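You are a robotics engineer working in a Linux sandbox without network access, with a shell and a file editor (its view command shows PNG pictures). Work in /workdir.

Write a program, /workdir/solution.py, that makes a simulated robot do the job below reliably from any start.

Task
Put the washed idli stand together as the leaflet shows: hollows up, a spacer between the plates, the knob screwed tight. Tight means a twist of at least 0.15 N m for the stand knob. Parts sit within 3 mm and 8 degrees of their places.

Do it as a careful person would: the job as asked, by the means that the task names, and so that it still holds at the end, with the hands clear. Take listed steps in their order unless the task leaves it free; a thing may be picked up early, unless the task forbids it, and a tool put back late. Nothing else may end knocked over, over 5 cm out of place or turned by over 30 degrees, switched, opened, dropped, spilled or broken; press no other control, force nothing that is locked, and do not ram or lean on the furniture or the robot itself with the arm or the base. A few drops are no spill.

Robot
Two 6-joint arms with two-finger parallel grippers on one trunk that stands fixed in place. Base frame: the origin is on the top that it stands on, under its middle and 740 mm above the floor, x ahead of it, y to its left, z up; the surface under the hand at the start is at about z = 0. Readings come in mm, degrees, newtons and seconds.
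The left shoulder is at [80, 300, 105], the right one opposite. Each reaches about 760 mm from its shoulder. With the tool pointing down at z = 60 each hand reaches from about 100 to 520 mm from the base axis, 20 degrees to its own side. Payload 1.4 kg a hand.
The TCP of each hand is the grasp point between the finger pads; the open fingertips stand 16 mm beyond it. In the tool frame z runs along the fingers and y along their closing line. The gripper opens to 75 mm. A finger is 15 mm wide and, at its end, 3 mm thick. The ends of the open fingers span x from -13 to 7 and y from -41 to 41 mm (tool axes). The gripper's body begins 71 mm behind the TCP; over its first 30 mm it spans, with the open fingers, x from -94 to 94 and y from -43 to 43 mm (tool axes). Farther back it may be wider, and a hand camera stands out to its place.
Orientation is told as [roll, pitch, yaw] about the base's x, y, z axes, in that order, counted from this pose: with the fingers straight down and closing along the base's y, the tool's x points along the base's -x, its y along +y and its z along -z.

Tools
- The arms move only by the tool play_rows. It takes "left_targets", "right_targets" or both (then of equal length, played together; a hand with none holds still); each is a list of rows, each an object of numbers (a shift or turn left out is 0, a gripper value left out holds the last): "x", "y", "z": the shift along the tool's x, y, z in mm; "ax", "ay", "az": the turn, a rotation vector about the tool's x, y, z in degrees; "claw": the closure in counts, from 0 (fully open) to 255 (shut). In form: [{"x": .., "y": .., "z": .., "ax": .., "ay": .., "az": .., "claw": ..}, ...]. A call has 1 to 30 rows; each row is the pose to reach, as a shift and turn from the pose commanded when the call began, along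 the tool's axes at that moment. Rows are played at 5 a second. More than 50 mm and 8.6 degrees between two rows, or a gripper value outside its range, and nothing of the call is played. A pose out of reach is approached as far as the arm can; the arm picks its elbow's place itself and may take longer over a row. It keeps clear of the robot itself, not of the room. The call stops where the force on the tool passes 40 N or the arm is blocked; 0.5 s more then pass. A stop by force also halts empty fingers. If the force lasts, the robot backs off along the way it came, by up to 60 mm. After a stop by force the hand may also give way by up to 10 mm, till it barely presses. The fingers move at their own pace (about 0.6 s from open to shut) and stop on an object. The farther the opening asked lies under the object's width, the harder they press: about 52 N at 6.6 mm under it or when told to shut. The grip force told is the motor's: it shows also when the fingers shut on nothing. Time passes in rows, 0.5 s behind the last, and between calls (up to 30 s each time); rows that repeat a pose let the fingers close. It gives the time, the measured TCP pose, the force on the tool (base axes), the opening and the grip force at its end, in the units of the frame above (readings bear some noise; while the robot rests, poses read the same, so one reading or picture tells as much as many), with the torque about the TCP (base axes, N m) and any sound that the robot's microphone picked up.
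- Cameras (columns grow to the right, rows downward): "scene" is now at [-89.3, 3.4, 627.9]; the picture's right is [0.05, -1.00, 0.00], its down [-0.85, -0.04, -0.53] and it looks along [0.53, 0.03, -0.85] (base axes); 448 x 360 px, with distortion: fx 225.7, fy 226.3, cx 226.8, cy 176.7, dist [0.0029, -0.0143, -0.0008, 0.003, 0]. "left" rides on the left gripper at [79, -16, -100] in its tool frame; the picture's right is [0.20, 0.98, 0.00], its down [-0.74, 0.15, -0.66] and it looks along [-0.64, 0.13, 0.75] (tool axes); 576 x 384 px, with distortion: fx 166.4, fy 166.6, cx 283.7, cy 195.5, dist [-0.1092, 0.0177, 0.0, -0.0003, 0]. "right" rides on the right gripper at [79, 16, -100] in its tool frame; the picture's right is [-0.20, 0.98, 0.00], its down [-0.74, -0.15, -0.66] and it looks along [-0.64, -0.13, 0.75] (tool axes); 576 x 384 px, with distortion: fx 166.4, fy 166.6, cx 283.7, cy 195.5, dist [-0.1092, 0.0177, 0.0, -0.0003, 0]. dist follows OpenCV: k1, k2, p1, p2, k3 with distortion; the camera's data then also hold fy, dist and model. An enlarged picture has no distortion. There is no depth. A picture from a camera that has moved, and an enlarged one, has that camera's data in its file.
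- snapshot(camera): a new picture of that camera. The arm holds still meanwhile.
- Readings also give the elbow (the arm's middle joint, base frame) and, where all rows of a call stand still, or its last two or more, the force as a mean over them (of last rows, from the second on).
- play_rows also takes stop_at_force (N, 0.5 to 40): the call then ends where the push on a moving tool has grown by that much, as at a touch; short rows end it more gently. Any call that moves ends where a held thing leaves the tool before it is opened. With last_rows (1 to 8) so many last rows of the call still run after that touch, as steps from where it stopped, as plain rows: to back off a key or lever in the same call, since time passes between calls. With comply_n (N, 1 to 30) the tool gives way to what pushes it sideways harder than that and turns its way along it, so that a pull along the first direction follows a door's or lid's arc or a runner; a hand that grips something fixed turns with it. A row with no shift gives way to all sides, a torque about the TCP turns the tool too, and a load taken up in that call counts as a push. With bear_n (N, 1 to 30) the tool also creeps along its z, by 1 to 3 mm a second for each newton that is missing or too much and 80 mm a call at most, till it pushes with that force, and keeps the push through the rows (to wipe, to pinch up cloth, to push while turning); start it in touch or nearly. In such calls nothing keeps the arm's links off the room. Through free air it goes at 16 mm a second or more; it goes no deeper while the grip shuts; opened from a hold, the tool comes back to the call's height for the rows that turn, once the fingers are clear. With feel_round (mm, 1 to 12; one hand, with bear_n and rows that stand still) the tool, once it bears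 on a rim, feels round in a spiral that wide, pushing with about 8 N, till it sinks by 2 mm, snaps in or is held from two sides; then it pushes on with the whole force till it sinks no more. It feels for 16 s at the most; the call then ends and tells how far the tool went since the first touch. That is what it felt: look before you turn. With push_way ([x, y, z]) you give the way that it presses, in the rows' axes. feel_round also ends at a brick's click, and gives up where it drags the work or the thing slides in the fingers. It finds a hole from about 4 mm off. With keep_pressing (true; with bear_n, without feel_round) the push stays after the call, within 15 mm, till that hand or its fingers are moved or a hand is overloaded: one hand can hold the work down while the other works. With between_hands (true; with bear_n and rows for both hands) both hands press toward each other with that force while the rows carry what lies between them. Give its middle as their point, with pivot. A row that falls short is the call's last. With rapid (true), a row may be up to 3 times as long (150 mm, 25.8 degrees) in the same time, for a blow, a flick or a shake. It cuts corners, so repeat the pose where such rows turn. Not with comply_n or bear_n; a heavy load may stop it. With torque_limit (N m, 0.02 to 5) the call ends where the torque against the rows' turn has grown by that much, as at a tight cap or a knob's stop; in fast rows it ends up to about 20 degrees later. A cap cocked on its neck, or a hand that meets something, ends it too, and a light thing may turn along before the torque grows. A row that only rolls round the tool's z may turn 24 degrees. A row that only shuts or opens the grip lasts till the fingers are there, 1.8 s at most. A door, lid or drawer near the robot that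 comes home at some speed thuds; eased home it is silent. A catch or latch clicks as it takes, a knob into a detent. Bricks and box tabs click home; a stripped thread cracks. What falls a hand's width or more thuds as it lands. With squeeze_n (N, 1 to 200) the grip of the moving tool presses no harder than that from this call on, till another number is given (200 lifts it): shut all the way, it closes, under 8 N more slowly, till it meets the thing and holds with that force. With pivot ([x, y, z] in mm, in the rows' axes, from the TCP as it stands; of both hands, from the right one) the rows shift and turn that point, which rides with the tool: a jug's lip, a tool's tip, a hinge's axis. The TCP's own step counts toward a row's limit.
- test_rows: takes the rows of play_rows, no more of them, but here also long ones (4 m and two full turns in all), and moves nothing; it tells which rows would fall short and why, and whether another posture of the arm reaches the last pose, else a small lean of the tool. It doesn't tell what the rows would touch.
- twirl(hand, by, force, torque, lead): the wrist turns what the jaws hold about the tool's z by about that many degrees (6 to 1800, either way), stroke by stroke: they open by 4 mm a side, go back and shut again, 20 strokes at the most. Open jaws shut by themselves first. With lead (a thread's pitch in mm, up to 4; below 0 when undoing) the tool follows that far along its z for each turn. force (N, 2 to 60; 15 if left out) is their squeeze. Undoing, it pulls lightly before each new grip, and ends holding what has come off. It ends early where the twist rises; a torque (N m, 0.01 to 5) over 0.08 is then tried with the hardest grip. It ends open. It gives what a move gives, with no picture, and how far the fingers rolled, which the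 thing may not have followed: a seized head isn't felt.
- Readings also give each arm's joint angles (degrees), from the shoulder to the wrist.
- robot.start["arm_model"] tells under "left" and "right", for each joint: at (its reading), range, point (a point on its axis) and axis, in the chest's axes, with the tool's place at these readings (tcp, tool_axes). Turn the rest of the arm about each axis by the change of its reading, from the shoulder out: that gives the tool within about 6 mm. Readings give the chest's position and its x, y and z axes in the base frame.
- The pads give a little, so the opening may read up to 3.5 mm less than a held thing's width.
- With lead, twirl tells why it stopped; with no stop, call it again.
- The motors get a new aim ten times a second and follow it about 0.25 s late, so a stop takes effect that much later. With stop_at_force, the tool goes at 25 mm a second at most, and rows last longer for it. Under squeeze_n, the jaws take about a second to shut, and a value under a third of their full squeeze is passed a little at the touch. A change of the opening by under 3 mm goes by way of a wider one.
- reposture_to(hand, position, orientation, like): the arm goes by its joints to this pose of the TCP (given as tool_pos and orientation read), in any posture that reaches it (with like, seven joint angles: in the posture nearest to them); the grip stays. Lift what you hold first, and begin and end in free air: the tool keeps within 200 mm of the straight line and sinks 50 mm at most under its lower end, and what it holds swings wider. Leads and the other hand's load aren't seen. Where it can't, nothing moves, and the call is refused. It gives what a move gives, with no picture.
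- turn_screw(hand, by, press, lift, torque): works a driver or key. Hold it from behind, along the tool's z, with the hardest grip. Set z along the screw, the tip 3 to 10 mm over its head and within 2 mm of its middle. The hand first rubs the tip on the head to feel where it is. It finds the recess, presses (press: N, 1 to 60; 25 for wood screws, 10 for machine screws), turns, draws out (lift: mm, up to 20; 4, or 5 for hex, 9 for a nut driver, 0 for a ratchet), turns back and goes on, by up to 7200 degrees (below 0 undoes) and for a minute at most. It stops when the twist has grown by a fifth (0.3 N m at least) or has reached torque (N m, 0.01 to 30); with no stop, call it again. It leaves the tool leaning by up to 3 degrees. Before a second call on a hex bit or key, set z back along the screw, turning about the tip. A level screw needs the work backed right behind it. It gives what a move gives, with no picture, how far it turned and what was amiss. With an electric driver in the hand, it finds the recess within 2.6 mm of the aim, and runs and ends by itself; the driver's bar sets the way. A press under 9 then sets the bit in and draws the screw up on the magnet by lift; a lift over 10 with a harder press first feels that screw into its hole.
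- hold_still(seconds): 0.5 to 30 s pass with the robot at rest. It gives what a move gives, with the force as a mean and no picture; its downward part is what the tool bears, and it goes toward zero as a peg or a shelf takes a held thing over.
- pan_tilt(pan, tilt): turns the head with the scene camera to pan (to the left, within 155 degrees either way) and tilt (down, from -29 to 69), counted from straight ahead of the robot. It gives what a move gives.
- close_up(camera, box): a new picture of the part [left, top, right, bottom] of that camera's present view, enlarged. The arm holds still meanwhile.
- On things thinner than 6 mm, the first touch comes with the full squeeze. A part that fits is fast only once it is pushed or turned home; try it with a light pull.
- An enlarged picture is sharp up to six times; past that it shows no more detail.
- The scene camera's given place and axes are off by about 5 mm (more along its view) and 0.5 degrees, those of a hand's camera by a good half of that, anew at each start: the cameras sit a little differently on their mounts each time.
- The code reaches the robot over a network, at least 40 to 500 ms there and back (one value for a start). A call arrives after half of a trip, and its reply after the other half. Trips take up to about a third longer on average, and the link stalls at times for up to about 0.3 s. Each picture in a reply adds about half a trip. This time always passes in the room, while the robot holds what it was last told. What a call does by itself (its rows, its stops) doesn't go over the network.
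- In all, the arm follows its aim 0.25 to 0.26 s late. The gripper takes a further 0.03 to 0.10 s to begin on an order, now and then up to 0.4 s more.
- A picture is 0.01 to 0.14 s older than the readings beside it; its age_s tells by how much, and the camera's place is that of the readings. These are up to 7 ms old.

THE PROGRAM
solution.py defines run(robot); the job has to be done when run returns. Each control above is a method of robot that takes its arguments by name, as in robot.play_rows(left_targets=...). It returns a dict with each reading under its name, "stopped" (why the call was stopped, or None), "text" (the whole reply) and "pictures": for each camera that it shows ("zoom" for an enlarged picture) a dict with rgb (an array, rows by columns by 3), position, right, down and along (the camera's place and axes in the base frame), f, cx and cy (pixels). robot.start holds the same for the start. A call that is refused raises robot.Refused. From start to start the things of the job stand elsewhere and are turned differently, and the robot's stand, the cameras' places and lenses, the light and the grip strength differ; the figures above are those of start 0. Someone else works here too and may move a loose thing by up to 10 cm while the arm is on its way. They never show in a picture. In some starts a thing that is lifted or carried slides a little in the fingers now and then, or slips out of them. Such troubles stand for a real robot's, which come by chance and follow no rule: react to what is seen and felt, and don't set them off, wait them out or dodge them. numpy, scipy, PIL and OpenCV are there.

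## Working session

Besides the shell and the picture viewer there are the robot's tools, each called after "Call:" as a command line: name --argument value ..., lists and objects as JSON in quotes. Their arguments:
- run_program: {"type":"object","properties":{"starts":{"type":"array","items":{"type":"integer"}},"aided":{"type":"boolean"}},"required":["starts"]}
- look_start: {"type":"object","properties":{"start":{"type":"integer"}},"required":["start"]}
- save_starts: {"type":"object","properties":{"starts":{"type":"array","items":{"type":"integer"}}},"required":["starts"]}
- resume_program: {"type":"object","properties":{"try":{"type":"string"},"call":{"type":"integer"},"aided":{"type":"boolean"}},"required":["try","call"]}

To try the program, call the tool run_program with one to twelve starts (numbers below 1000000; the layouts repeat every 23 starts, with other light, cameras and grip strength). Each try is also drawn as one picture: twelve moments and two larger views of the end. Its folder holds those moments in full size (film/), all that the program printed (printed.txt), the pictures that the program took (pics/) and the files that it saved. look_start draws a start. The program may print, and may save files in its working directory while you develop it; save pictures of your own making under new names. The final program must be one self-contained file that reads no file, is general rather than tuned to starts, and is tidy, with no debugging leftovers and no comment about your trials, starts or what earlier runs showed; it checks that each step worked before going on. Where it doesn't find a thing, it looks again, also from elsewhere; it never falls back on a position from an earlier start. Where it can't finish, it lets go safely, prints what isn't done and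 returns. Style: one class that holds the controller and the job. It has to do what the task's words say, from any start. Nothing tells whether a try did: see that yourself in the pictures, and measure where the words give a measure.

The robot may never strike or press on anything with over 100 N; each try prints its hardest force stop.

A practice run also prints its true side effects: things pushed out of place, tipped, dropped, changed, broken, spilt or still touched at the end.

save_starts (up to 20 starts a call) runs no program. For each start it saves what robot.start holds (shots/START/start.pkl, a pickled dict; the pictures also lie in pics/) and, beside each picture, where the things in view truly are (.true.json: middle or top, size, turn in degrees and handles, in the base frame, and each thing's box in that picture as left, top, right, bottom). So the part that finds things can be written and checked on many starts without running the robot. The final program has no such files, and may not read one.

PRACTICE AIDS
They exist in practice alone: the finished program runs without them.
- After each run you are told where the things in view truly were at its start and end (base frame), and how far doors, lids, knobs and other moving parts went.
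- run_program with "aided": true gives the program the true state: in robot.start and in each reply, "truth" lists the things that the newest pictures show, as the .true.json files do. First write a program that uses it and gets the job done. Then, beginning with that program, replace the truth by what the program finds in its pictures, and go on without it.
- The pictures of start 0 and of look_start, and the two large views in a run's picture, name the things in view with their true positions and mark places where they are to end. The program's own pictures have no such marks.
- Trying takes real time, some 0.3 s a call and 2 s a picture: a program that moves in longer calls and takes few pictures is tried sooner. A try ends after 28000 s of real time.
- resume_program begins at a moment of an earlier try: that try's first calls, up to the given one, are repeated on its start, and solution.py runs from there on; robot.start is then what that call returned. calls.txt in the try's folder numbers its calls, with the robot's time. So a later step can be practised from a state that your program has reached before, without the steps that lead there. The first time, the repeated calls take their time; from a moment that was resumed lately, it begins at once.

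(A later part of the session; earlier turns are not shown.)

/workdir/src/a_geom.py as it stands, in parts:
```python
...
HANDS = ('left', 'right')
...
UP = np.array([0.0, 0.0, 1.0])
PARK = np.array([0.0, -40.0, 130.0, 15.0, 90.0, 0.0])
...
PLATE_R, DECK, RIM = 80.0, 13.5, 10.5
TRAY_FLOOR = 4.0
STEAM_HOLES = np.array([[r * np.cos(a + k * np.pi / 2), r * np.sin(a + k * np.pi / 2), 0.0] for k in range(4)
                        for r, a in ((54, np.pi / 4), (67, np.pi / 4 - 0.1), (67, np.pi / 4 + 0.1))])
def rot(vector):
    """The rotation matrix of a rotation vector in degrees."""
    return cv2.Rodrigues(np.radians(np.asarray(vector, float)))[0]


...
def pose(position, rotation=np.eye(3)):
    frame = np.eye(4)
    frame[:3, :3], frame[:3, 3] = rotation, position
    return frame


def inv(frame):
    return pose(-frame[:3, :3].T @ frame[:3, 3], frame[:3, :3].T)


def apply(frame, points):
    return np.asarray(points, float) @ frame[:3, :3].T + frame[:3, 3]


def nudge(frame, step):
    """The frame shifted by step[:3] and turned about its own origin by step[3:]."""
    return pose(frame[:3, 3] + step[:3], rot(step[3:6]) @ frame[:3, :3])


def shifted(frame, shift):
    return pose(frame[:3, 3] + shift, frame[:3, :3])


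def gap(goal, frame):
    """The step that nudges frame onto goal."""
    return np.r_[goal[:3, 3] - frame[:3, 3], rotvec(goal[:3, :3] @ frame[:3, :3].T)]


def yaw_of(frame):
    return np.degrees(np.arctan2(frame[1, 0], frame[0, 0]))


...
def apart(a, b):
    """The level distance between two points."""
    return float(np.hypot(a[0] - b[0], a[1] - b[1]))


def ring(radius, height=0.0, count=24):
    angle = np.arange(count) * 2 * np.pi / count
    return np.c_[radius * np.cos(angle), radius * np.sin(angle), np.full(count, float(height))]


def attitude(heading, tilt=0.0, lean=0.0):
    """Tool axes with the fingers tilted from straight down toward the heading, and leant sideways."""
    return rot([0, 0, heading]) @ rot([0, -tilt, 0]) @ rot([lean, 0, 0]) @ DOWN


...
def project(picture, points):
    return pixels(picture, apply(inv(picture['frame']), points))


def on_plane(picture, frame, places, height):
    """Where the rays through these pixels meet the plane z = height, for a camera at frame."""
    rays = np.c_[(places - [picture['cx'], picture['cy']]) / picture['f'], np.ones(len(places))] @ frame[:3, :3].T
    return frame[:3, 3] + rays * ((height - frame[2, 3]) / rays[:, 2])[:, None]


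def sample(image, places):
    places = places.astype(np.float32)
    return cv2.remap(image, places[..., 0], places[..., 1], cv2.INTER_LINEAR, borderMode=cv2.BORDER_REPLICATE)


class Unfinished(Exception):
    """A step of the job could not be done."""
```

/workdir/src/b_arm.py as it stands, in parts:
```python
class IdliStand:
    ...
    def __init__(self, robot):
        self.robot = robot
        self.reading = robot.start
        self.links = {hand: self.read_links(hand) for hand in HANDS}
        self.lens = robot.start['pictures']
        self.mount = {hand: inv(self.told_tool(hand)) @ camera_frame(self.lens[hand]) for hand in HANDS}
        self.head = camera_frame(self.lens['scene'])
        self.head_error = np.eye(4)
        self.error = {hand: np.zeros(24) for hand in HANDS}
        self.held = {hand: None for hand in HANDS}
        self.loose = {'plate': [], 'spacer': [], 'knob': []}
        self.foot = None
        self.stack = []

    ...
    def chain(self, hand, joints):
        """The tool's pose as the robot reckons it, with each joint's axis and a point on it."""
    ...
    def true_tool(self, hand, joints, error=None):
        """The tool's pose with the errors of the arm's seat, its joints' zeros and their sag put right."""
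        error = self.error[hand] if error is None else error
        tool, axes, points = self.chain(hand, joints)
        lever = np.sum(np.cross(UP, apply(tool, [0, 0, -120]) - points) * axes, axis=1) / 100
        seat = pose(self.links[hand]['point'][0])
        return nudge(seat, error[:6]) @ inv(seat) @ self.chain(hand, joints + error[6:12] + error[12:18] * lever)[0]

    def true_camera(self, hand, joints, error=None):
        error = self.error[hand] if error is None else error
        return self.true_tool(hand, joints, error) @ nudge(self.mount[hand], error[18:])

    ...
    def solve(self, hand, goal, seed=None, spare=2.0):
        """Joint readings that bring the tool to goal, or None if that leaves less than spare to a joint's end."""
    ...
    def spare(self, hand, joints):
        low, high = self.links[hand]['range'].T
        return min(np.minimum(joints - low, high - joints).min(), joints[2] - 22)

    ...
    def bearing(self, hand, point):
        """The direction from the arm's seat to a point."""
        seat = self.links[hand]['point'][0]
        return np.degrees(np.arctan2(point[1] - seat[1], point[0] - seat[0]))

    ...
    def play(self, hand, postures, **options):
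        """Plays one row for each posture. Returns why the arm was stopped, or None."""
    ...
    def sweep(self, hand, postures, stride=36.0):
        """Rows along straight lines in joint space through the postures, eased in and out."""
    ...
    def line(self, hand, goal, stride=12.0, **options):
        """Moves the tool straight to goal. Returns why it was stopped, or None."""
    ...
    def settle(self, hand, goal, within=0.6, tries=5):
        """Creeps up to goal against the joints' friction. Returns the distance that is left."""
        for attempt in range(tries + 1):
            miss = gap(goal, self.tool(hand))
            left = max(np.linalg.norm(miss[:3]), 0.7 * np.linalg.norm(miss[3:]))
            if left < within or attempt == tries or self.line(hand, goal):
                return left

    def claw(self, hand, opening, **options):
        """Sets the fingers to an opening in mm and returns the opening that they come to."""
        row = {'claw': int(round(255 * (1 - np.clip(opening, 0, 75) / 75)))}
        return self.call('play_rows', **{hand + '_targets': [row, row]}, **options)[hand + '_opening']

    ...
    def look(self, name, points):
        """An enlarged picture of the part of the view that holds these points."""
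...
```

View /workdir/v/m.png

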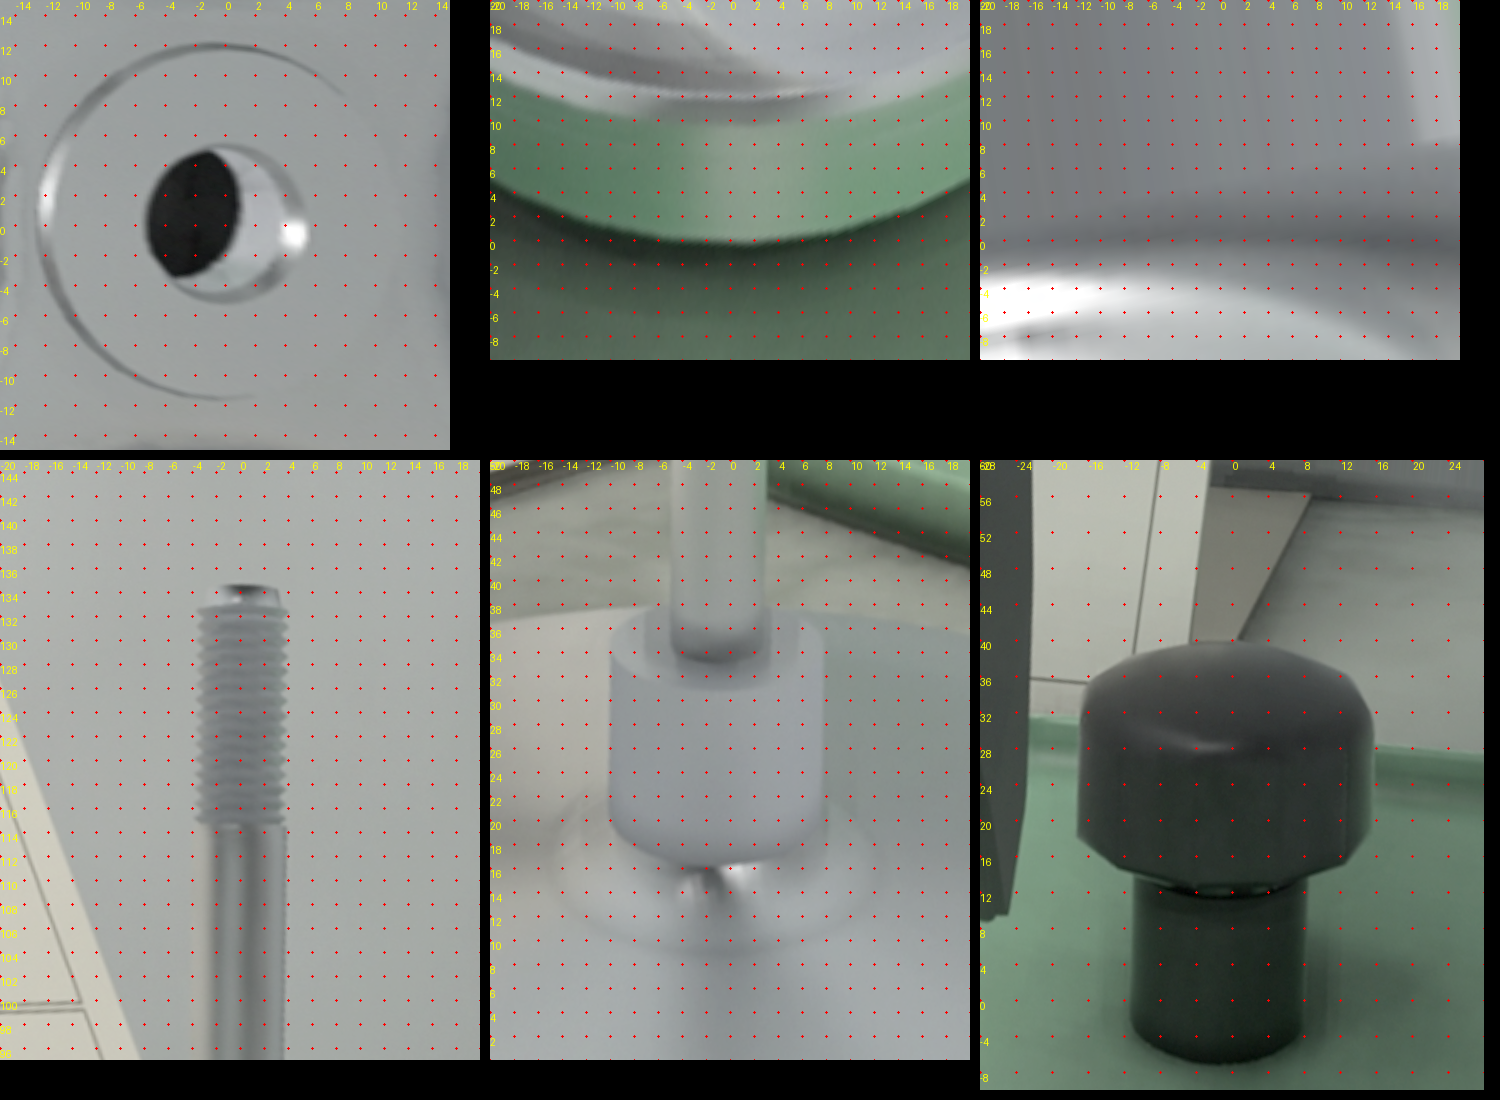

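View /workdir/v/m2.png

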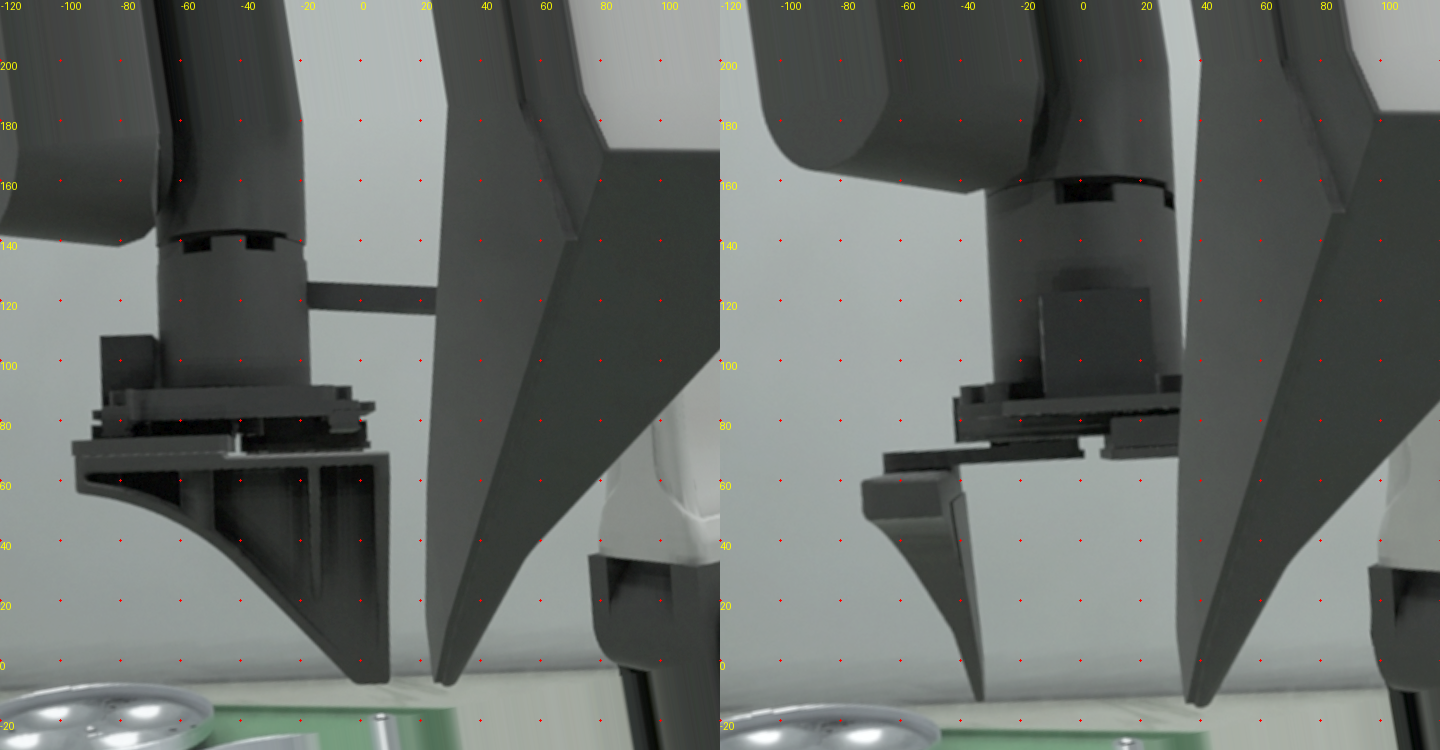

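```bash
cd /workdir
sed -i 's/^PARK = .*/PARK = np.array([0.0, -40.0, 125.0, 5.0, 90.0, -90.0])/; s/^PLATE_R, DECK, RIM = .*/PLATE_R, DECK, RIM = 80.0, 13.7, 10.3\nROD_TOP = 131.0/' src/a_geom.py
cat > src/c_plan.py <<'E'
    # ---- keeping clear ----

    def obstacles(self, ignore=()):
        """Everything that stands on the counter, as upright cylinders: x, y, radius, top."""
        rows = [[0, 0, 40, 600]] + [[*self.links[hand]['point'][0][:2], 60, 140] for hand in HANDS]
        for kind, radius, top in (('plate', PLATE_R, RIM), ('spacer', 10, 12), ('knob', 18, 20)):
            for frame in self.loose[kind]:
                if not any(frame is other for other in ignore):
                    slope = np.hypot(*frame[:2, 2])
                    rows.append([*frame[:2, 3], radius + 5 * slope, frame[2, 3] + top + radius * slope * (kind == 'plate')])
        if self.foot is not None and not any(other is self.foot for other in ignore):
            rows += [[*self.foot[:2], 60, 20], [*self.foot[:2], 10, ROD_TOP]]
            if self.stack:
                rows.append([*self.foot[:2], PLATE_R, self.stack[-1][2, 3] + RIM + 14])
        return np.array(rows, float)

    def hull(self, hand, opening):
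        """Balls (x, y, z, radius) in the tool's frame that outline the gripper and what it holds."""
        balls = [[x, side * (opening / 2 + y), 16 - back, 0]
                 for back, thick in ((0, 3), (6, 5), (12, 6.5), (20, 9), (30, 13), (45, 20), (60, 28), (75, 30))
                 for x in np.linspace(max(-4 - 1.15 * back, -94), 7, 2 + back // 9)
                 for y in (0, thick) for side in (-1, 1)]
        balls += [[x, y, -86, 15] for x in (-80, -56, -32, -8) for y in (-30, 0, 30)]
        balls += [[-44, 0, z, 35] for z in (-120, -160)] + [[*self.mount[hand][:3, 3], 24], [30, 0, -120, 12]]
        if self.held[hand] is not None:
            kind, grip = self.held[hand]
            if kind == 'plate':
                points = np.vstack([ring(PLATE_R, count=32)] + [ring(r, -DECK, 20) for r in (0, 15, 30, 45, 60)])
                balls += list(np.c_[apply(grip, points), np.full(len(points), 2.0)])
            elif kind == 'foot':
                balls += list(np.c_[apply(grip, ring(60)), np.zeros(24)])
            else:
                balls.append([*grip[:3, 3], 15 if kind == 'spacer' else 24])
        return np.array(balls, float)

    def clearance(self, hand, joints, hull, obstacles, floor=11.0):
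        """The least distance of the hand and wrist from the things, the trays and the leaflet's farthest lean."""
        balls = np.vstack([np.c_[apply(self.true_tool(hand, joints), hull[:, :3]), hull[:, 3]],
                           np.c_[self.chain(hand, joints)[2][3:5], [50, 50]]])
        out = np.linalg.norm(balls[:, None, :2] - obstacles[:, :2], axis=2) - obstacles[:, 2]
        over = balls[:, None, 2] - obstacles[:, 3]
        things = np.hypot(np.maximum(out, 0), np.maximum(over, 0)) + np.minimum(np.maximum(out, over), 0)
        leaflet = 0.8 * (self.leaflet + 0.72 * balls[:, 2] - balls[:, 0])
        return (np.minimum(things.min(axis=1), np.minimum(balls[:, 2] - floor, leaflet)) - balls[:, 3]).min()

    def raised(self, hand, joints, height):
        """A posture with the tool lifted to this height, drawn in toward the arm as far as that needs."""
        tool = self.true_tool(hand, joints)
        inward = -rot([0, 0, self.bearing(hand, tool[:3, 3])])[:, 0]
        for draw, tilt in ((0, 0), (0, 8), (30, 8), (60, 14), (100, 20), (150, 25)):
            shift = draw * inward + max(0.0, height - tool[2, 3]) * UP
            found = self.solve(hand, nudge(tool, np.r_[shift, tilt * np.cross(UP, inward)]), joints)
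            if found is not None:
                return found
        return joints

    def travel(self, hand, goal, margin=22.0):
        """Takes the arm to the posture goal on a way that keeps clear of things."""
        start = self.joints(hand)
        hull, obstacles = self.hull(hand, self.reading[hand + '_opening']), self.obstacles()
        ends = [self.clearance(hand, joints, hull, obstacles) for joints in (start, goal)]
        home = np.array([0.0, -5, 95, 65, 90, 0])

        def ways():
            yield []
            for height in (110, 200, 230):
                up, over = self.raised(hand, start, height), self.raised(hand, goal, height)
                yield from ([up], [over], [up, over])
            yield from ([home], [up, home, over])

        def lack(way):
            stops = [start, *way, goal]
            fine = np.vstack([np.linspace(a, b, int(np.abs(b - a).max() / 2.5) + 2) for a, b in zip(stops, stops[1:])])
            near = np.array([np.abs(fine - joints).max(axis=1) for joints in (start, goal)])
            need = np.minimum(margin, (np.array(ends)[:, None] - 2 + 0.3 * near).min(axis=0))
            return max(n - self.clearance(hand, joints, hull, obstacles) for n, joints in zip(need, fine))

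        tried = []
        for way in ways():
            tried.append((lack(way), way))
            if tried[-1][0] <= 0:
                break
        short, way = min(tried, key=lambda entry: entry[0])
        if short > 12:
            raise Unfinished(f'the {hand} arm finds no clear way')
        stopped = self.play(hand, self.sweep(hand, [start, *way, goal]))
        if stopped:
            raise Unfinished(f'the {hand} arm was stopped on its way: {stopped}')

    def park(self, hand):
        if np.abs(self.joints(hand) - PARK).max() > 5:
            self.travel(hand, PARK)

E
cat > src/d_plate.py <<'E'
    # ---- finding plates ----

    @staticmethod
    def dark_spots(picture, size):
        """The middles of small dark ellipses of up to about size pixels across."""
        grey = cv2.GaussianBlur(picture['grey'], (0, 0), 0.7)
        width = 2 * int(np.clip(size, 4, 25)) + 1
        around = cv2.morphologyEx(grey, cv2.MORPH_CLOSE, cv2.getStructuringElement(cv2.MORPH_ELLIPSE, (width, width)))
        count, labels, boxes, middles = cv2.connectedComponentsWithStats((grey < 0.6 * around).astype(np.uint8))
        spots = []
        for index in range(1, count):
            x, y, w, h, area = boxes[index]
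            if 4 <= area <= width ** 2 and min(x, y) > 0 and x + w < grey.shape[1] and y + h < grey.shape[0]:
                spread = np.linalg.eigvalsh(np.cov(np.nonzero(labels[y:y + h, x:x + w] == index)) + np.eye(2) / 12)
                if area > 0.88 * 4 * np.pi * np.sqrt(spread.prod()) and spread[1] < 30 * spread[0]:
                    spots.append(middles[index])
        return np.array(spots).reshape(-1, 2)

    @staticmethod
    def centre_spots(picture, plate, holes, spots):
        """Moves each spot to the weighted middle of its steam hole."""
        grid = np.stack(np.meshgrid(*[np.linspace(-4.5, 4.5, 31)] * 2), -1)
        radius = np.linalg.norm(grid, axis=2)
        border = (radius > 3.7) & (radius < 4.6)
        terms = np.dstack([grid, np.ones_like(radius)])
        centred = []
        for hole, spot in zip(holes, spots):
            scale = project(picture, apply(plate, hole + np.eye(3)[:2])) - project(picture, apply(plate, hole))
            for _ in range(3):
                patch = sample(picture['grey'], spot + grid @ scale)
                deck = terms @ np.linalg.lstsq(terms[border], patch[border], rcond=None)[0]
                weight = np.clip(0.85 - patch / np.maximum(deck, 1), 1e-9, 0.4) * (radius < 4)
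                spot = spot + (grid * weight[..., None]).sum(axis=(0, 1)) / weight.sum() @ scale
            centred.append(spot)
        return np.array(centred)

    def fit_plate(self, picture, spots, guess):
        """The pose of a plate from its steam holes, beginning at guess, and the number of holes; or None."""
        plate = guess
        for reach in (7, 6, 4, 2, 1.2):
            flat = on_plane(picture, inv(plate) @ picture['frame'], spots, 0)
            distance = np.linalg.norm(STEAM_HOLES[:, None] - flat, axis=2)
            nearest = distance.argmin(axis=1)
            seen = (distance.min(axis=1) < reach) & (distance.argmin(axis=0)[nearest] == np.arange(12))
            if seen.sum() < 5:
                return None
            holes, places = STEAM_HOLES[seen], spots[nearest[seen]]
            plate = nudge(guess, least_squares(
                lambda step: np.r_[(project(picture, apply(nudge(guess, step), holes)) - places).ravel(), step[3:] / 8],
                np.zeros(6), loss='soft_l1').x)
        places = self.centre_spots(picture, plate, holes, places)
        fit = least_squares(lambda step: (project(picture, apply(nudge(plate, step), holes)) - places).ravel(),
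                            np.zeros(6), loss='cauchy', f_scale=0.2)
        good = np.linalg.norm(fit.fun.reshape(-1, 2), axis=1) < 0.6
        groups = len(set(np.flatnonzero(seen)[good] // 3))
        return (nudge(plate, fit.x), int(good.sum())) if good.sum() >= 6 and groups >= 3 else None

    def find_plates(self, picture, near, reach):
        """All plates whose middles lie within reach of the frame near and about parallel to it."""
        camera = inv(near) @ picture['frame']
        spots = self.dark_spots(picture, 7 * picture['f'] / max(np.linalg.norm(camera[:3, 3]) - 70, 60))
        model = STEAM_HOLES[:, 0] + 1j * STEAM_HOLES[:, 1]
        plates = []
        while len(spots) >= 6:
            flat = on_plane(picture, camera, spots, 0) @ [1, 1j, 0]
            spots, flat = spots[abs(flat) < reach + 90], flat[abs(flat) < reach + 90]
            span = model[3:] - model[:3, None]
            turn = (flat - flat[:, None]) / span[..., None, None]
            middle = flat[:, None] - turn * model[:3, None, None, None]
            likely = (abs(abs(turn) - 1) < 0.22) & (abs(middle) < reach)
            turn, middle = turn[likely], middle[likely]
            if not len(turn):
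                break
            miss = np.array([abs((turn * hole + middle)[:, None] - flat).min(axis=1) for hole in model])
            fits = []
            for index in np.argsort(-np.exp(-(miss / 4) ** 2).sum(axis=0))[:6]:
                place = camera[:3, 3] + ([middle[index].real, middle[index].imag, 0] - camera[:3, 3]) / abs(turn[index])
                fit = self.fit_plate(picture, spots, near @ pose(place, rot([0, 0, np.angle(turn[index], True)])))
                fits += [fit] if fit else []
                if fit and fit[1] >= 9:
                    break
            if not fits:
                break
            plates.append(max(fits, key=lambda fit: fit[1])[0])
            spots = spots[np.linalg.norm(on_plane(picture, inv(plates[-1]) @ picture['frame'], spots, 0), axis=1) > 75]
        return plates

    def see_plate(self, camera, near, reach=30.0):
        """Looks at the plate that should be about at the frame near. Returns its pose, or None."""
        picture = self.look(camera, apply(near, ring(72 + reach / 3)))
        plates = self.find_plates(picture, near, reach)
        return min(plates, key=lambda plate: np.linalg.norm(gap(plate, near)[:3]), default=None)

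    # ---- calibration ----

    def level_head(self):
        """Corrects the scene camera's height and lean, so that the plates on the trays lie level."""
        seen = [inv(self.camera('scene')) @ plate for plate in self.loose['plate']]

        def corrected(step):
            return nudge(self.head, np.array([0, 0, step[0], step[1], step[2], 0]))

        def misses(step):
            plates = np.array([corrected(step) @ plate for plate in seen])
            return np.r_[(plates[:, 2, 3] - TRAY_FLOOR - DECK) / 0.3, np.degrees(plates[:, :2, 2]).ravel() / 0.1]

        step = least_squares(misses, np.zeros(3), loss='soft_l1').x
        step = least_squares(misses, step, loss='cauchy').x
        self.head_error = inv(self.head) @ corrected(step)
        self.loose['plate'] = [self.camera('scene') @ plate for plate in seen]

    def view_posture(self, hand, point, turn, tilt, lean, distance):
        """A posture from which the hand's camera sees the point beside the fingers, or None."""
        axes = attitude(self.bearing(hand, point) + turn, tilt, lean)
        place = point - axes @ (distance * np.array([-0.25, 0, 0.97]) + self.mount[hand][:3, 3])
        joints = self.solve(hand, pose(place, axes), spare=4)
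        if joints is None or self.clearance(hand, joints, self.hull(hand, 20), self.obstacles()) < 35:
            return None
        return joints

    def calibrate(self, hand):
        """Finds the errors of an arm and its camera from views of plates that the scene camera has placed."""
        views = []
        seat = self.links[hand]['point'][0]
        plates = sorted(self.loose['plate'], key=lambda plate: apart(plate[:3, 3], seat))[:3]
        self.claw(hand, 16)
        for index, turn, tilt, lean in ((0, -75, 12, 0), (0, -30, 35, 0), (0, 0, 3, 0), (0, 75, 12, 0), (1, 60, 20, -15),
                                        (1, 0, 35, 0), (1, -10, 5, 12), (1, -70, 20, 10), (2, 0, 35, 0), (0, 35, 25, 15)):
            plate = plates[index % len(plates)]
            joints = next(filter(lambda found: found is not None, (
                self.view_posture(hand, plate[:3, 3], turn * part, tilt + more, lean, distance)
                for part, more, distance in ((1, 0, 200), (1, 8, 200), (0.6, 8, 220), (0.6, 12, 260)))), None)
            if joints is None:
                continue
            self.travel(hand, joints, margin=35)
            picture = self.look(hand, apply(plate, ring(92)))
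            for seen in self.find_plates(picture, plate, 35)[:1]:
                square = plate @ pose([0, 0, 0], rot([0, 0, 90 * round((yaw_of(seen) - yaw_of(plate)) / 90)]))
                views.append((picture['joints'], square @ inv(seen) @ picture['frame']))
        spread = np.array([10, 10, 5, 0.4, 0.8, 0.5, 0.4, 0.6, 0.6, 3, 3, 4,
                           0.01, 0.15, 0.15, 0.4, 0.4, 0.01, 3, 3, 5, 0.3, 0.3, 0.3])
        usual = np.zeros(24)
        usual[15:17] = 0.4
        noise = np.array([0.3, 0.3, 0.3, 0.08, 0.08, 0.08])

        def misses(error):
            return np.r_[np.ravel([gap(camera, self.true_camera(hand, joints, error)) / noise
                                   for joints, camera in views]), (error - usual) / spread]

        fit = least_squares(misses, usual, loss='soft_l1', f_scale=2.0, x_scale=spread)
        self.error[hand] = fit.x
        worst = np.abs(fit.fun[:-24]).reshape(-1, 6).max(axis=1, initial=0)
        print(hand, len(views), np.round(worst, 1), np.round(fit.x, 1))
        return len(views) >= 5 and np.sum(worst > 5) <= 1

E
sed -i 's/^        self.stack = \[\]/        self.stack = []\n        self.leaflet = 560.0/' src/b_arm.py
cat > src/dev.py <<'E'
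import pickle
np.set_printoptions(precision=2,suppress=True,linewidth=170)
class Dev(IdliStand):
    log=[]; tag=''
    def enlarge(self,name,box):
        p=super().enlarge(name,box)
        self.log.append(dict(tag=self.tag,cam=name,n=self.robot._n,pic={k:v for k,v in p.items() if k not in('colour','grey')},truth=self.truth,head_error=self.head_error,
            tool={h:self.tool(h) for h in HANDS},held=dict(self.held),foot=self.foot,stack=list(self.stack)))
        return p
    truth=None
    def call(self,control,**k):
        r=super().call(control,**k); self.truth=r.get('truth',self.truth)
        if r['stopped']: print('  STOP',self.robot._n,control,r['stopped'])
        snd=[l for l in r['text'].split('\n') if 'sound' in l or 'heard' in l or 'microphone' in l]
        if snd: print('  SND',self.robot._n,snd)
        return r
    def tr(self,n): return [t for t in (self.truth or self.robot.start['truth']) if n in t['name']]
    def save(self): pickle.dump(dict(log=self.log,start=self.robot.start,error=self.error),open('log.pkl','wb'))
    def show(self,h,tag=''):
        r=self.reading; T=self.tool(h); print(' ',self.robot._n,tag,r['time'],T[:3,3],'F',r[h+'_ft_force'],'T',r[h+'_torque'],'op',r[h+'_opening'],r[h+'_grasp_force'])
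E
cat > exp4.py <<'E'
PINCH=np.array([1.,0,11])
def run(robot):
    s=Dev(robot)
    try: go(s)
    finally: s.save()
def go(s):
    foot=np.array(s.tr('foot')[0]['centre'],float)*[1,1,0]; s.foot=foot
    tp=[np.array(t['centre'],float) for t in s.tr('plate')]
    s.loose['spacer']=[pose(t['centre']) for t in s.tr('spacer')]; s.loose['knob']=[pose(t['centre']) for t in s.tr('knob')]
    for h in HANDS: s.park(h)
    s.call('snapshot',camera='scene')
    s.loose['plate']=[s.see_plate('scene',pose(p)) for p in tp]; s.level_head()
    A=np.array([p[:3,3] for p in s.loose['plate']]); print(A-tp,[np.degrees(p[:2,2]) for p in s.loose['plate']])
    a=A@[1,1j,0]; b=np.array(tp)@[1,1j,0]; k=np.polyfit(b,a,1); print('scale',abs(k[0]),np.polyval(k,b)-a)
    f=np.polyval(k,foot@[1,1j,0]); s.foot=foot=np.array([f.real,f.imag,0])
    s.tag='foot'; s.look('scene',foot+np.r_[ring(70),ring(10,135)]); s.tag=''
    for h in HANDS: print(s.calibrate(h)); s.park(h)
    h='left'
    for n,tilt in enumerate((20,12)):
        pl=min(s.loose['plate'],key=lambda p:apart(p[:3,3],[200,300]))
        def grasp(pl,hd,side,dz=7.5):
            R=attitude(hd,tilt); return pose(pl[:3,3]+side*79*R[:,1]+dz*UP-R@PINCH,R)
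        hd=s.bearing(h,pl[:3,3]); side=1
        s.travel(h,s.solve(h,shifted(grasp(pl,hd,side),45*UP)))
        P=s.see_plate(h,pl); print('hand sees',gap(P,pl))
        G=grasp(P,hd,side); s.line(h,shifted(G,14*UP)); s.settle(h,shifted(G,12*UP)); s.line(h,shifted(G,1*UP),stride=4); print(s.settle(h,G,tries=2)); s.show(h,'down')
        P2=s.see_plate(h,P); print('before',gap(P2,P))
        s.claw(h,0); s.show(h,'shut'); g0=inv(s.tool(h))@P
        P2=s.see_plate(h,P); print('shut',gap(P2,P))
        s.line(h,shifted(s.tool(h),50*UP)); s.show(h,'lift')
        P2=s.see_plate(h,s.tool(h)@g0); print('lifted',gap(P2,s.tool(h)@g0),np.degrees(P2[:2,2])); g=inv(s.tool(h))@P2
        s.loose['plate']=[p for p in s.loose['plate'] if p is not pl]; s.held[h]=('plate',g)
        best=None
        for yaw in range(0,360,10):
            W=pose(foot+[0,0,156],rot([0,0,yaw])); q=s.solve(h,W@inv(g))
            if q is not None:
                c=min(s.spare(h,q),10)-abs(q[5])/30
                if best is None or c>best[0]: best=(c,W,q)
        c,W,q=best; print(q); s.travel(h,q); s.show(h,'over')
        for z in (150,140,136):
            W[2,3]=z
            P=s.see_plate('scene',s.tool(h)@g); print('scene',gap(P,s.tool(h)@g),P[:3,3]-W[:3,3]); g=inv(s.tool(h))@P
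            print(s.settle(h,W@inv(g),0.5))
        P=s.see_plate('scene',s.tool(h)@g); print('scene',P[:3,3]-W[:3,3]); Q=s.see_plate(h,P); print('hand',gap(Q,P) if Q is not None else None)
        if n==1: W[1,3]+=1.5
        for z in (134,132,130,128,126,122):
            W[2,3]=z; s.line(h,W@inv(g)); s.show(h,(s.tool(h)@g)[:3,3]-W[:3,3])
        P=s.see_plate('scene',s.tool(h)@g); print('scene',gap(P,s.tool(h)@g)); s.look(h,[W[:3,3]])
        for z in (100,80,60,45,40,36,33,30):
            W[2,3]=z+3*n; s.line(h,W@inv(g),stride=8); s.show(h,(s.tool(h)@g)[:3,3]-W[:3,3])
        P=s.see_plate('scene',s.tool(h)@g); print('scene',gap(P,s.tool(h)@g),P[:3,3])
        s.claw(h,12); s.held[h]=None; s.line(h,shifted(s.tool(h),40*UP))
        s.tag='seated'
        P=s.see_plate('scene',P); print('seated',P[:3,3],P[:3,3]-foot,np.degrees(P[:2,2]),yaw_of(P)); Q=s.see_plate(h,P); print('hand',gap(Q,P) if Q is not None else None)
        s.tag=''
        s.stack.append(P); foot=s.foot=P[:3,3]*[1,1,0]
    s.park(h)
E
cat > build.sh <<'E'
#!/bin/sh
cd /workdir; if [ -n "$1" ]; then cat src/[a-z]_*.py src/dev.py "$1" > solution.py; else cat src/[a-z]_*.py src/run.py > solution.py; fi; python3 -m py_compile solution.py
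E
chmod +x build.sh; ./build.sh exp4.py
```

```text
(no output)
```

Call:
run_program --starts '[1]' --aided true

```text
start 1: the program crashed; ended at 113 s after 77 calls; force stops 0; side effects: none; picture: runs/008_start1/film.png
truly, at the start (base frame, mm): idli stand foot middle [304.0, -78.0, 65.0], turned -155.0 degrees; idli plate middle [290.0, 215.0, 16.0], turned -90.0 degrees; idli plate middle [260.0, -300.0, 16.0], turned -67.0 degrees; spacer sleeve middle [207.0, -486.0, 16.0], turned -87.0 degrees; idli plate middle [450.0, 325.0, 16.0], turned -50.0 degrees; spacer sleeve middle [251.0, 89.0, 12.0], turned -159.0 degrees; idli plate middle [426.0, -402.0, 16.0], turned -27.0 degrees; stand knob middle [442.0, -256.0, 24.0], turned -87.0 degrees; green tray middle [370.0, 270.0, 6.0], turned -90.0 degrees; light green tray middle [343.0, -351.0, 6.0], turned -87.0 degrees; leaflet middle [651.0, -71.0, 133.0], turned -89.0 degrees
truly, at the end (base frame, mm): idli stand foot middle [304.0, -78.0, 65.0], turned -155.0 degrees; idli plate middle [273.0, 45.0, 17.0], turned 141.0 degrees; spacer sleeve middle [218.0, 392.0, 16.0], turned 44.0 degrees; idli plate middle [260.0, -300.0, 16.0], turned -67.0 degrees; spacer sleeve middle [207.0, -486.0, 16.0], turned -87.0 degrees; idli plate middle [450.0, 325.0, 16.0], turned -50.0 degrees; idli plate middle [426.0, -402.0, 16.0], turned -27.0 degrees; stand knob middle [442.0, -256.0, 24.0], turned -87.0 degrees; leaflet middle [651.0, -71.0, 133.0], turned -89.0 degrees; green tray middle [370.0, 270.0, 6.0], turned -90.0 degrees; light green tray middle [343.0, -351.0, 6.0], turned -87.0 degrees
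01] [-0.03  3.55 15.96]
158.5614105866256
scene [ -0.1    0.02   0.11   0.99   1.51 -89.99] [-0.13  3.57 20.06]
115.16926768928138
scene [-0.13  3.57 20.06]
hand [  0.05  -0.79   1.61  -2.19  -2.52 179.93]
  73 [-0.13  3.57 22.06] 110.5 [354.03 -21.39 174.88] F [-3.3, 4.3, -4.8] T [0.01, -0.08, -0.07] op 3.2 50.7
  73 [-0.13  3.57 24.06] 110.5 [354.03 -21.39 174.88] F [-3.3, 4.3, -4.8] T [0.01, -0.08, -0.07] op 3.2 50.7
  73 [-0.13  3.57 26.06] 110.5 [354.03 -21.39 174.88] F [-3.3, 4.3, -4.8] T [0.01, -0.08, -0.07] op 3.2 50.7
  73 [-0.13  3.57 28.06] 110.5 [354.03 -21.39 174.88] F [-3.3, 4.3, -4.8] T [0.01, -0.08, -0.07] op 3.2 50.7
  73 [-0.13  3.57 30.06] 110.5 [354.03 -21.39 174.88] F [-3.3, 4.3, -4.8] T [0.01, -0.08, -0.07] op 3.2 50.7
  73 [-0.13  3.57 34.06] 110.5 [354.03 -21.39 174.88] F [-3.3, 4.3, -4.8] T [0.01, -0.08, -0.07] op 3.2 50.7
scene [   0.02   -0.02   -0.06    1.96    3.   -179.96]
  75 [-0.13  3.57 56.06] 110.5 [354.03 -21.39 174.88] F [-3.3, 4.3, -4.8] T [0.01, -0.08, -0.07] op 3.2 50.7
  75 [-0.13  3.57 76.06] 110.5 [354.03 -21.39 174.88] F [-3.3, 4.3, -4.8] T [0.01, -0.08, -0.07] op 3.2 50.7
  75 [-0.13  3.57 96.06] 110.5 [354.03 -21.39 174.88] F [-3.3, 4.3, -4.8] T [0.01, -0.08, -0.07] op 3.2 50.7
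  75 [ -0.13   3.57 111.06] 110.5 [354.03 -21.39 174.88] F [-3.3, 4.3, -4.8] T [0.01, -0.08, -0.07] op 3.2 50.7
  75 [ -0.13   3.57 116.06] 110.5 [354.03 -21.39 174.88] F [-3.3, 4.3, -4.8] T [0.01, -0.08, -0.07] op 3.2 50.7
  75 [ -0.13   3.57 120.06] 110.5 [354.03 -21.39 174.88] F [-3.3, 4.3, -4.8] T [0.01, -0.08, -0.07] op 3.2 50.7
  75 [ -0.13   3.57 123.06] 110.5 [354.03 -21.39 174.88] F [-3.3, 4.3, -4.8] T [0.01, -0.08, -0.07] op 3.2 50.7
  75 [ -0.13   3.57 126.06] 110.5 [354.03 -21.39 174.88] F [-3.3, 4.3, -4.8] T [0.01, -0.08, -0.07] op 3.2 50.7
scene [-0.06 -0.01  0.02 -0.96 -1.49 89.98] [295.83 -72.65 156.08]
Traceback (most recent call last):
  File "solution.py", line 564, in run
    try: go(s)
         ~~^^^
  File "solution.py", line 614, in go
    P=s.see_plate('scene',P); print('seated',P[:3,3],P[:3,3]-foot,np.degrees(P[:2,2]),yaw_of(P)); Q=s.see_plate(h,P); print('hand',gap(Q,P) if Q is not None else None)
                                             ~^^^^^^
TypeError: 'NoneType' object is not subscriptable
```

```bash
cd /workdir; d=$(ls -d runs/* | tail -1); echo $d; head -c 5000 $d/printed.txt
```

```text
runs/008_start1
[[-6.86  1.89  1.41]
 [-8.53  1.66  1.75]
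 [-6.83  1.28  1.81]
 [-9.24  1.64  1.71]] [array([ 0.05, -0.06]), array([0.01, 0.02]), array([-0.04, -0.04]), array([0.01, 0.03])]
scale 0.9998266977642655 [-0.18-0.11j -0.15+0.31j  0.12-0.02j  0.2 -0.18j]
left 9 [2.3 1.4 2.5 2.  1.9 2.5 3.1 3.7 2.1] [ 0.6 -0.4 -2.4 -0.2 -0.2 -0.3  0.2 -0.1  0.1  2.1  1.7 -0.8  0.   0.  -0.1  0.5  0.   0.  -1.3 -0.5  0.3 -0.   0.5  0. ]
True
right 8 [0.6 3.7 2.4 2.4 2.  1.4 1.2 0.9] [ 2.7  2.7 -2.5 -0.1 -0.3  0.3  0.2 -0.2 -0.1  3.   1.1 -0.4 -0.   0.1 -0.   0.7  0.3  0.   0.8  1.2 -6.2  0.   0.  -0. ]
True
hand sees [  -0.11   -0.39   -0.01   -0.15   -0.06 -179.92]
2.434377315489328
  62 down 103.0 [307.49 292.42  33.38] F [-1.1, 0.4, 0.4] T [0.03, 0.0, 0.02] op 15.9 0.1
before [-0.14  0.34 -0.12  0.14  0.06 89.98]
  64 shut 104.5 [307.69 292.22  33.67] F [-0.3, 0.3, -0.2] T [0.05, -0.04, 0.01] op 3.2 50.3
shut [ -1.97   2.27  -0.01   0.07  -0.11 -91.73]
  66 lift 106.3 [306.95 292.47  79.88] F [-0.8, -0.7, -2.5] T [0.1, -0.1, 0.01] op 3.2 49.6
lifted [ -1.75   2.45  -0.48  -1.19   0.22 -91.7 ] [ 0.77 -0.27]
[47.21 32.47 51.33 74.74 87.89 -0.12]
  68 over 110.5 [354.03 -21.39 174.88] F [-3.3, 4.3, -4.8] T [0.01, -0.08, -0.07] op 3.2 50.7
scene [  -0.26    0.41   -0.66    2.13    2.76 -179.91] [-0.23  3.66  6.07]
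157.8347896294023
scene [ 0.19 -0.12 -0.11 -0.02 -0.03 -0.01] [-0.03  3.55 15.96]
158.5614105866256
scene [ -0.1    0.02   0.11   0.99   1.51 -89.99] [-0.13  3.57 20.06]
115.16926768928138
scene [-0.13  3.57 20.06]
hand [  0.05  -0.79   1.61  -2.19  -2.52 179.93]
  73 [-0.13  3.57 22.06] 110.5 [354.03 -21.39 174.88] F [-3.3, 4.3, -4.8] T [0.01, -0.08, -0.07] op 3.2 50.7
  73 [-0.13  3.57 24.06] 110.5 [354.03 -21.39 174.88] F [-3.3, 4.3, -4.8] T [0.01, -0.08, -0.07] op 3.2 50.7
  73 [-0.13  3.57 26.06] 110.5 [354.03 -21.39 174.88] F [-3.3, 4.3, -4.8] T [0.01, -0.08, -0.07] op 3.2 50.7
  73 [-0.13  3.57 28.06] 110.5 [354.03 -21.39 174.88] F [-3.3, 4.3, -4.8] T [0.01, -0.08, -0.07] op 3.2 50.7
  73 [-0.13  3.57 30.06] 110.5 [354.03 -21.39 174.88] F [-3.3, 4.3, -4.8] T [0.01, -0.08, -0.07] op 3.2 50.7
  73 [-0.13  3.57 34.06] 110.5 [354.03 -21.39 174.88] F [-3.3, 4.3, -4.8] T [0.01, -0.08, -0.07] op 3.2 50.7
scene [   0.02   -0.02   -0.06    1.96    3.   -179.96]
  75 [-0.13  3.57 56.06] 110.5 [354.03 -21.39 174.88] F [-3.3, 4.3, -4.8] T [0.01, -0.08, -0.07] op 3.2 50.7
  75 [-0.13  3.57 76.06] 110.5 [354.03 -21.39 174.88] F [-3.3, 4.3, -4.8] T [0.01, -0.08, -0.07] op 3.2 50.7
  75 [-0.13  3.57 96.06] 110.5 [354.03 -21.39 174.88] F [-3.3, 4.3, -4.8] T [0.01, -0.08, -0.07] op 3.2 50.7
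  75 [ -0.13   3.57 111.06] 110.5 [354.03 -21.39 174.88] F [-3.3, 4.3, -4.8] T [0.01, -0.08, -0.07] op 3.2 50.7
  75 [ -0.13   3.57 116.06] 110.5 [354.03 -21.39 174.88] F [-3.3, 4.3, -4.8] T [0.01, -0.08, -0.07] op 3.2 50.7
  75 [ -0.13   3.57 120.06] 110.5 [354.03 -21.39 174.88] F [-3.3, 4.3, -4.8] T [0.01, -0.08, -0.07] op 3.2 50.7
  75 [ -0.13   3.57 123.06] 110.5 [354.03 -21.39 174.88] F [-3.3, 4.3, -4.8] T [0.01, -0.08, -0.07] op 3.2 50.7
  75 [ -0.13   3.57 126.06] 110.5 [354.03 -21.39 174.88] F [-3.3, 4.3, -4.8] T [0.01, -0.08, -0.07] op 3.2 50.7
scene [-0.06 -0.01  0.02 -0.96 -1.49 89.98] [295.83 -72.65 156.08]
Traceback (most recent call last):
  File "solution.py", line 564, in run
    try: go(s)
         ~~^^^
  File "solution.py", line 614, in go
    P=s.see_plate('scene',P); print('seated',P[:3,3],P[:3,3]-foot,np.degrees(P[:2,2]),yaw_of(P)); Q=s.see_plate(h,P); print('hand',gap(Q,P) if Q is not None else None)
                                             ~^^^^^^
TypeError: 'NoneType' object is not subscriptable
```

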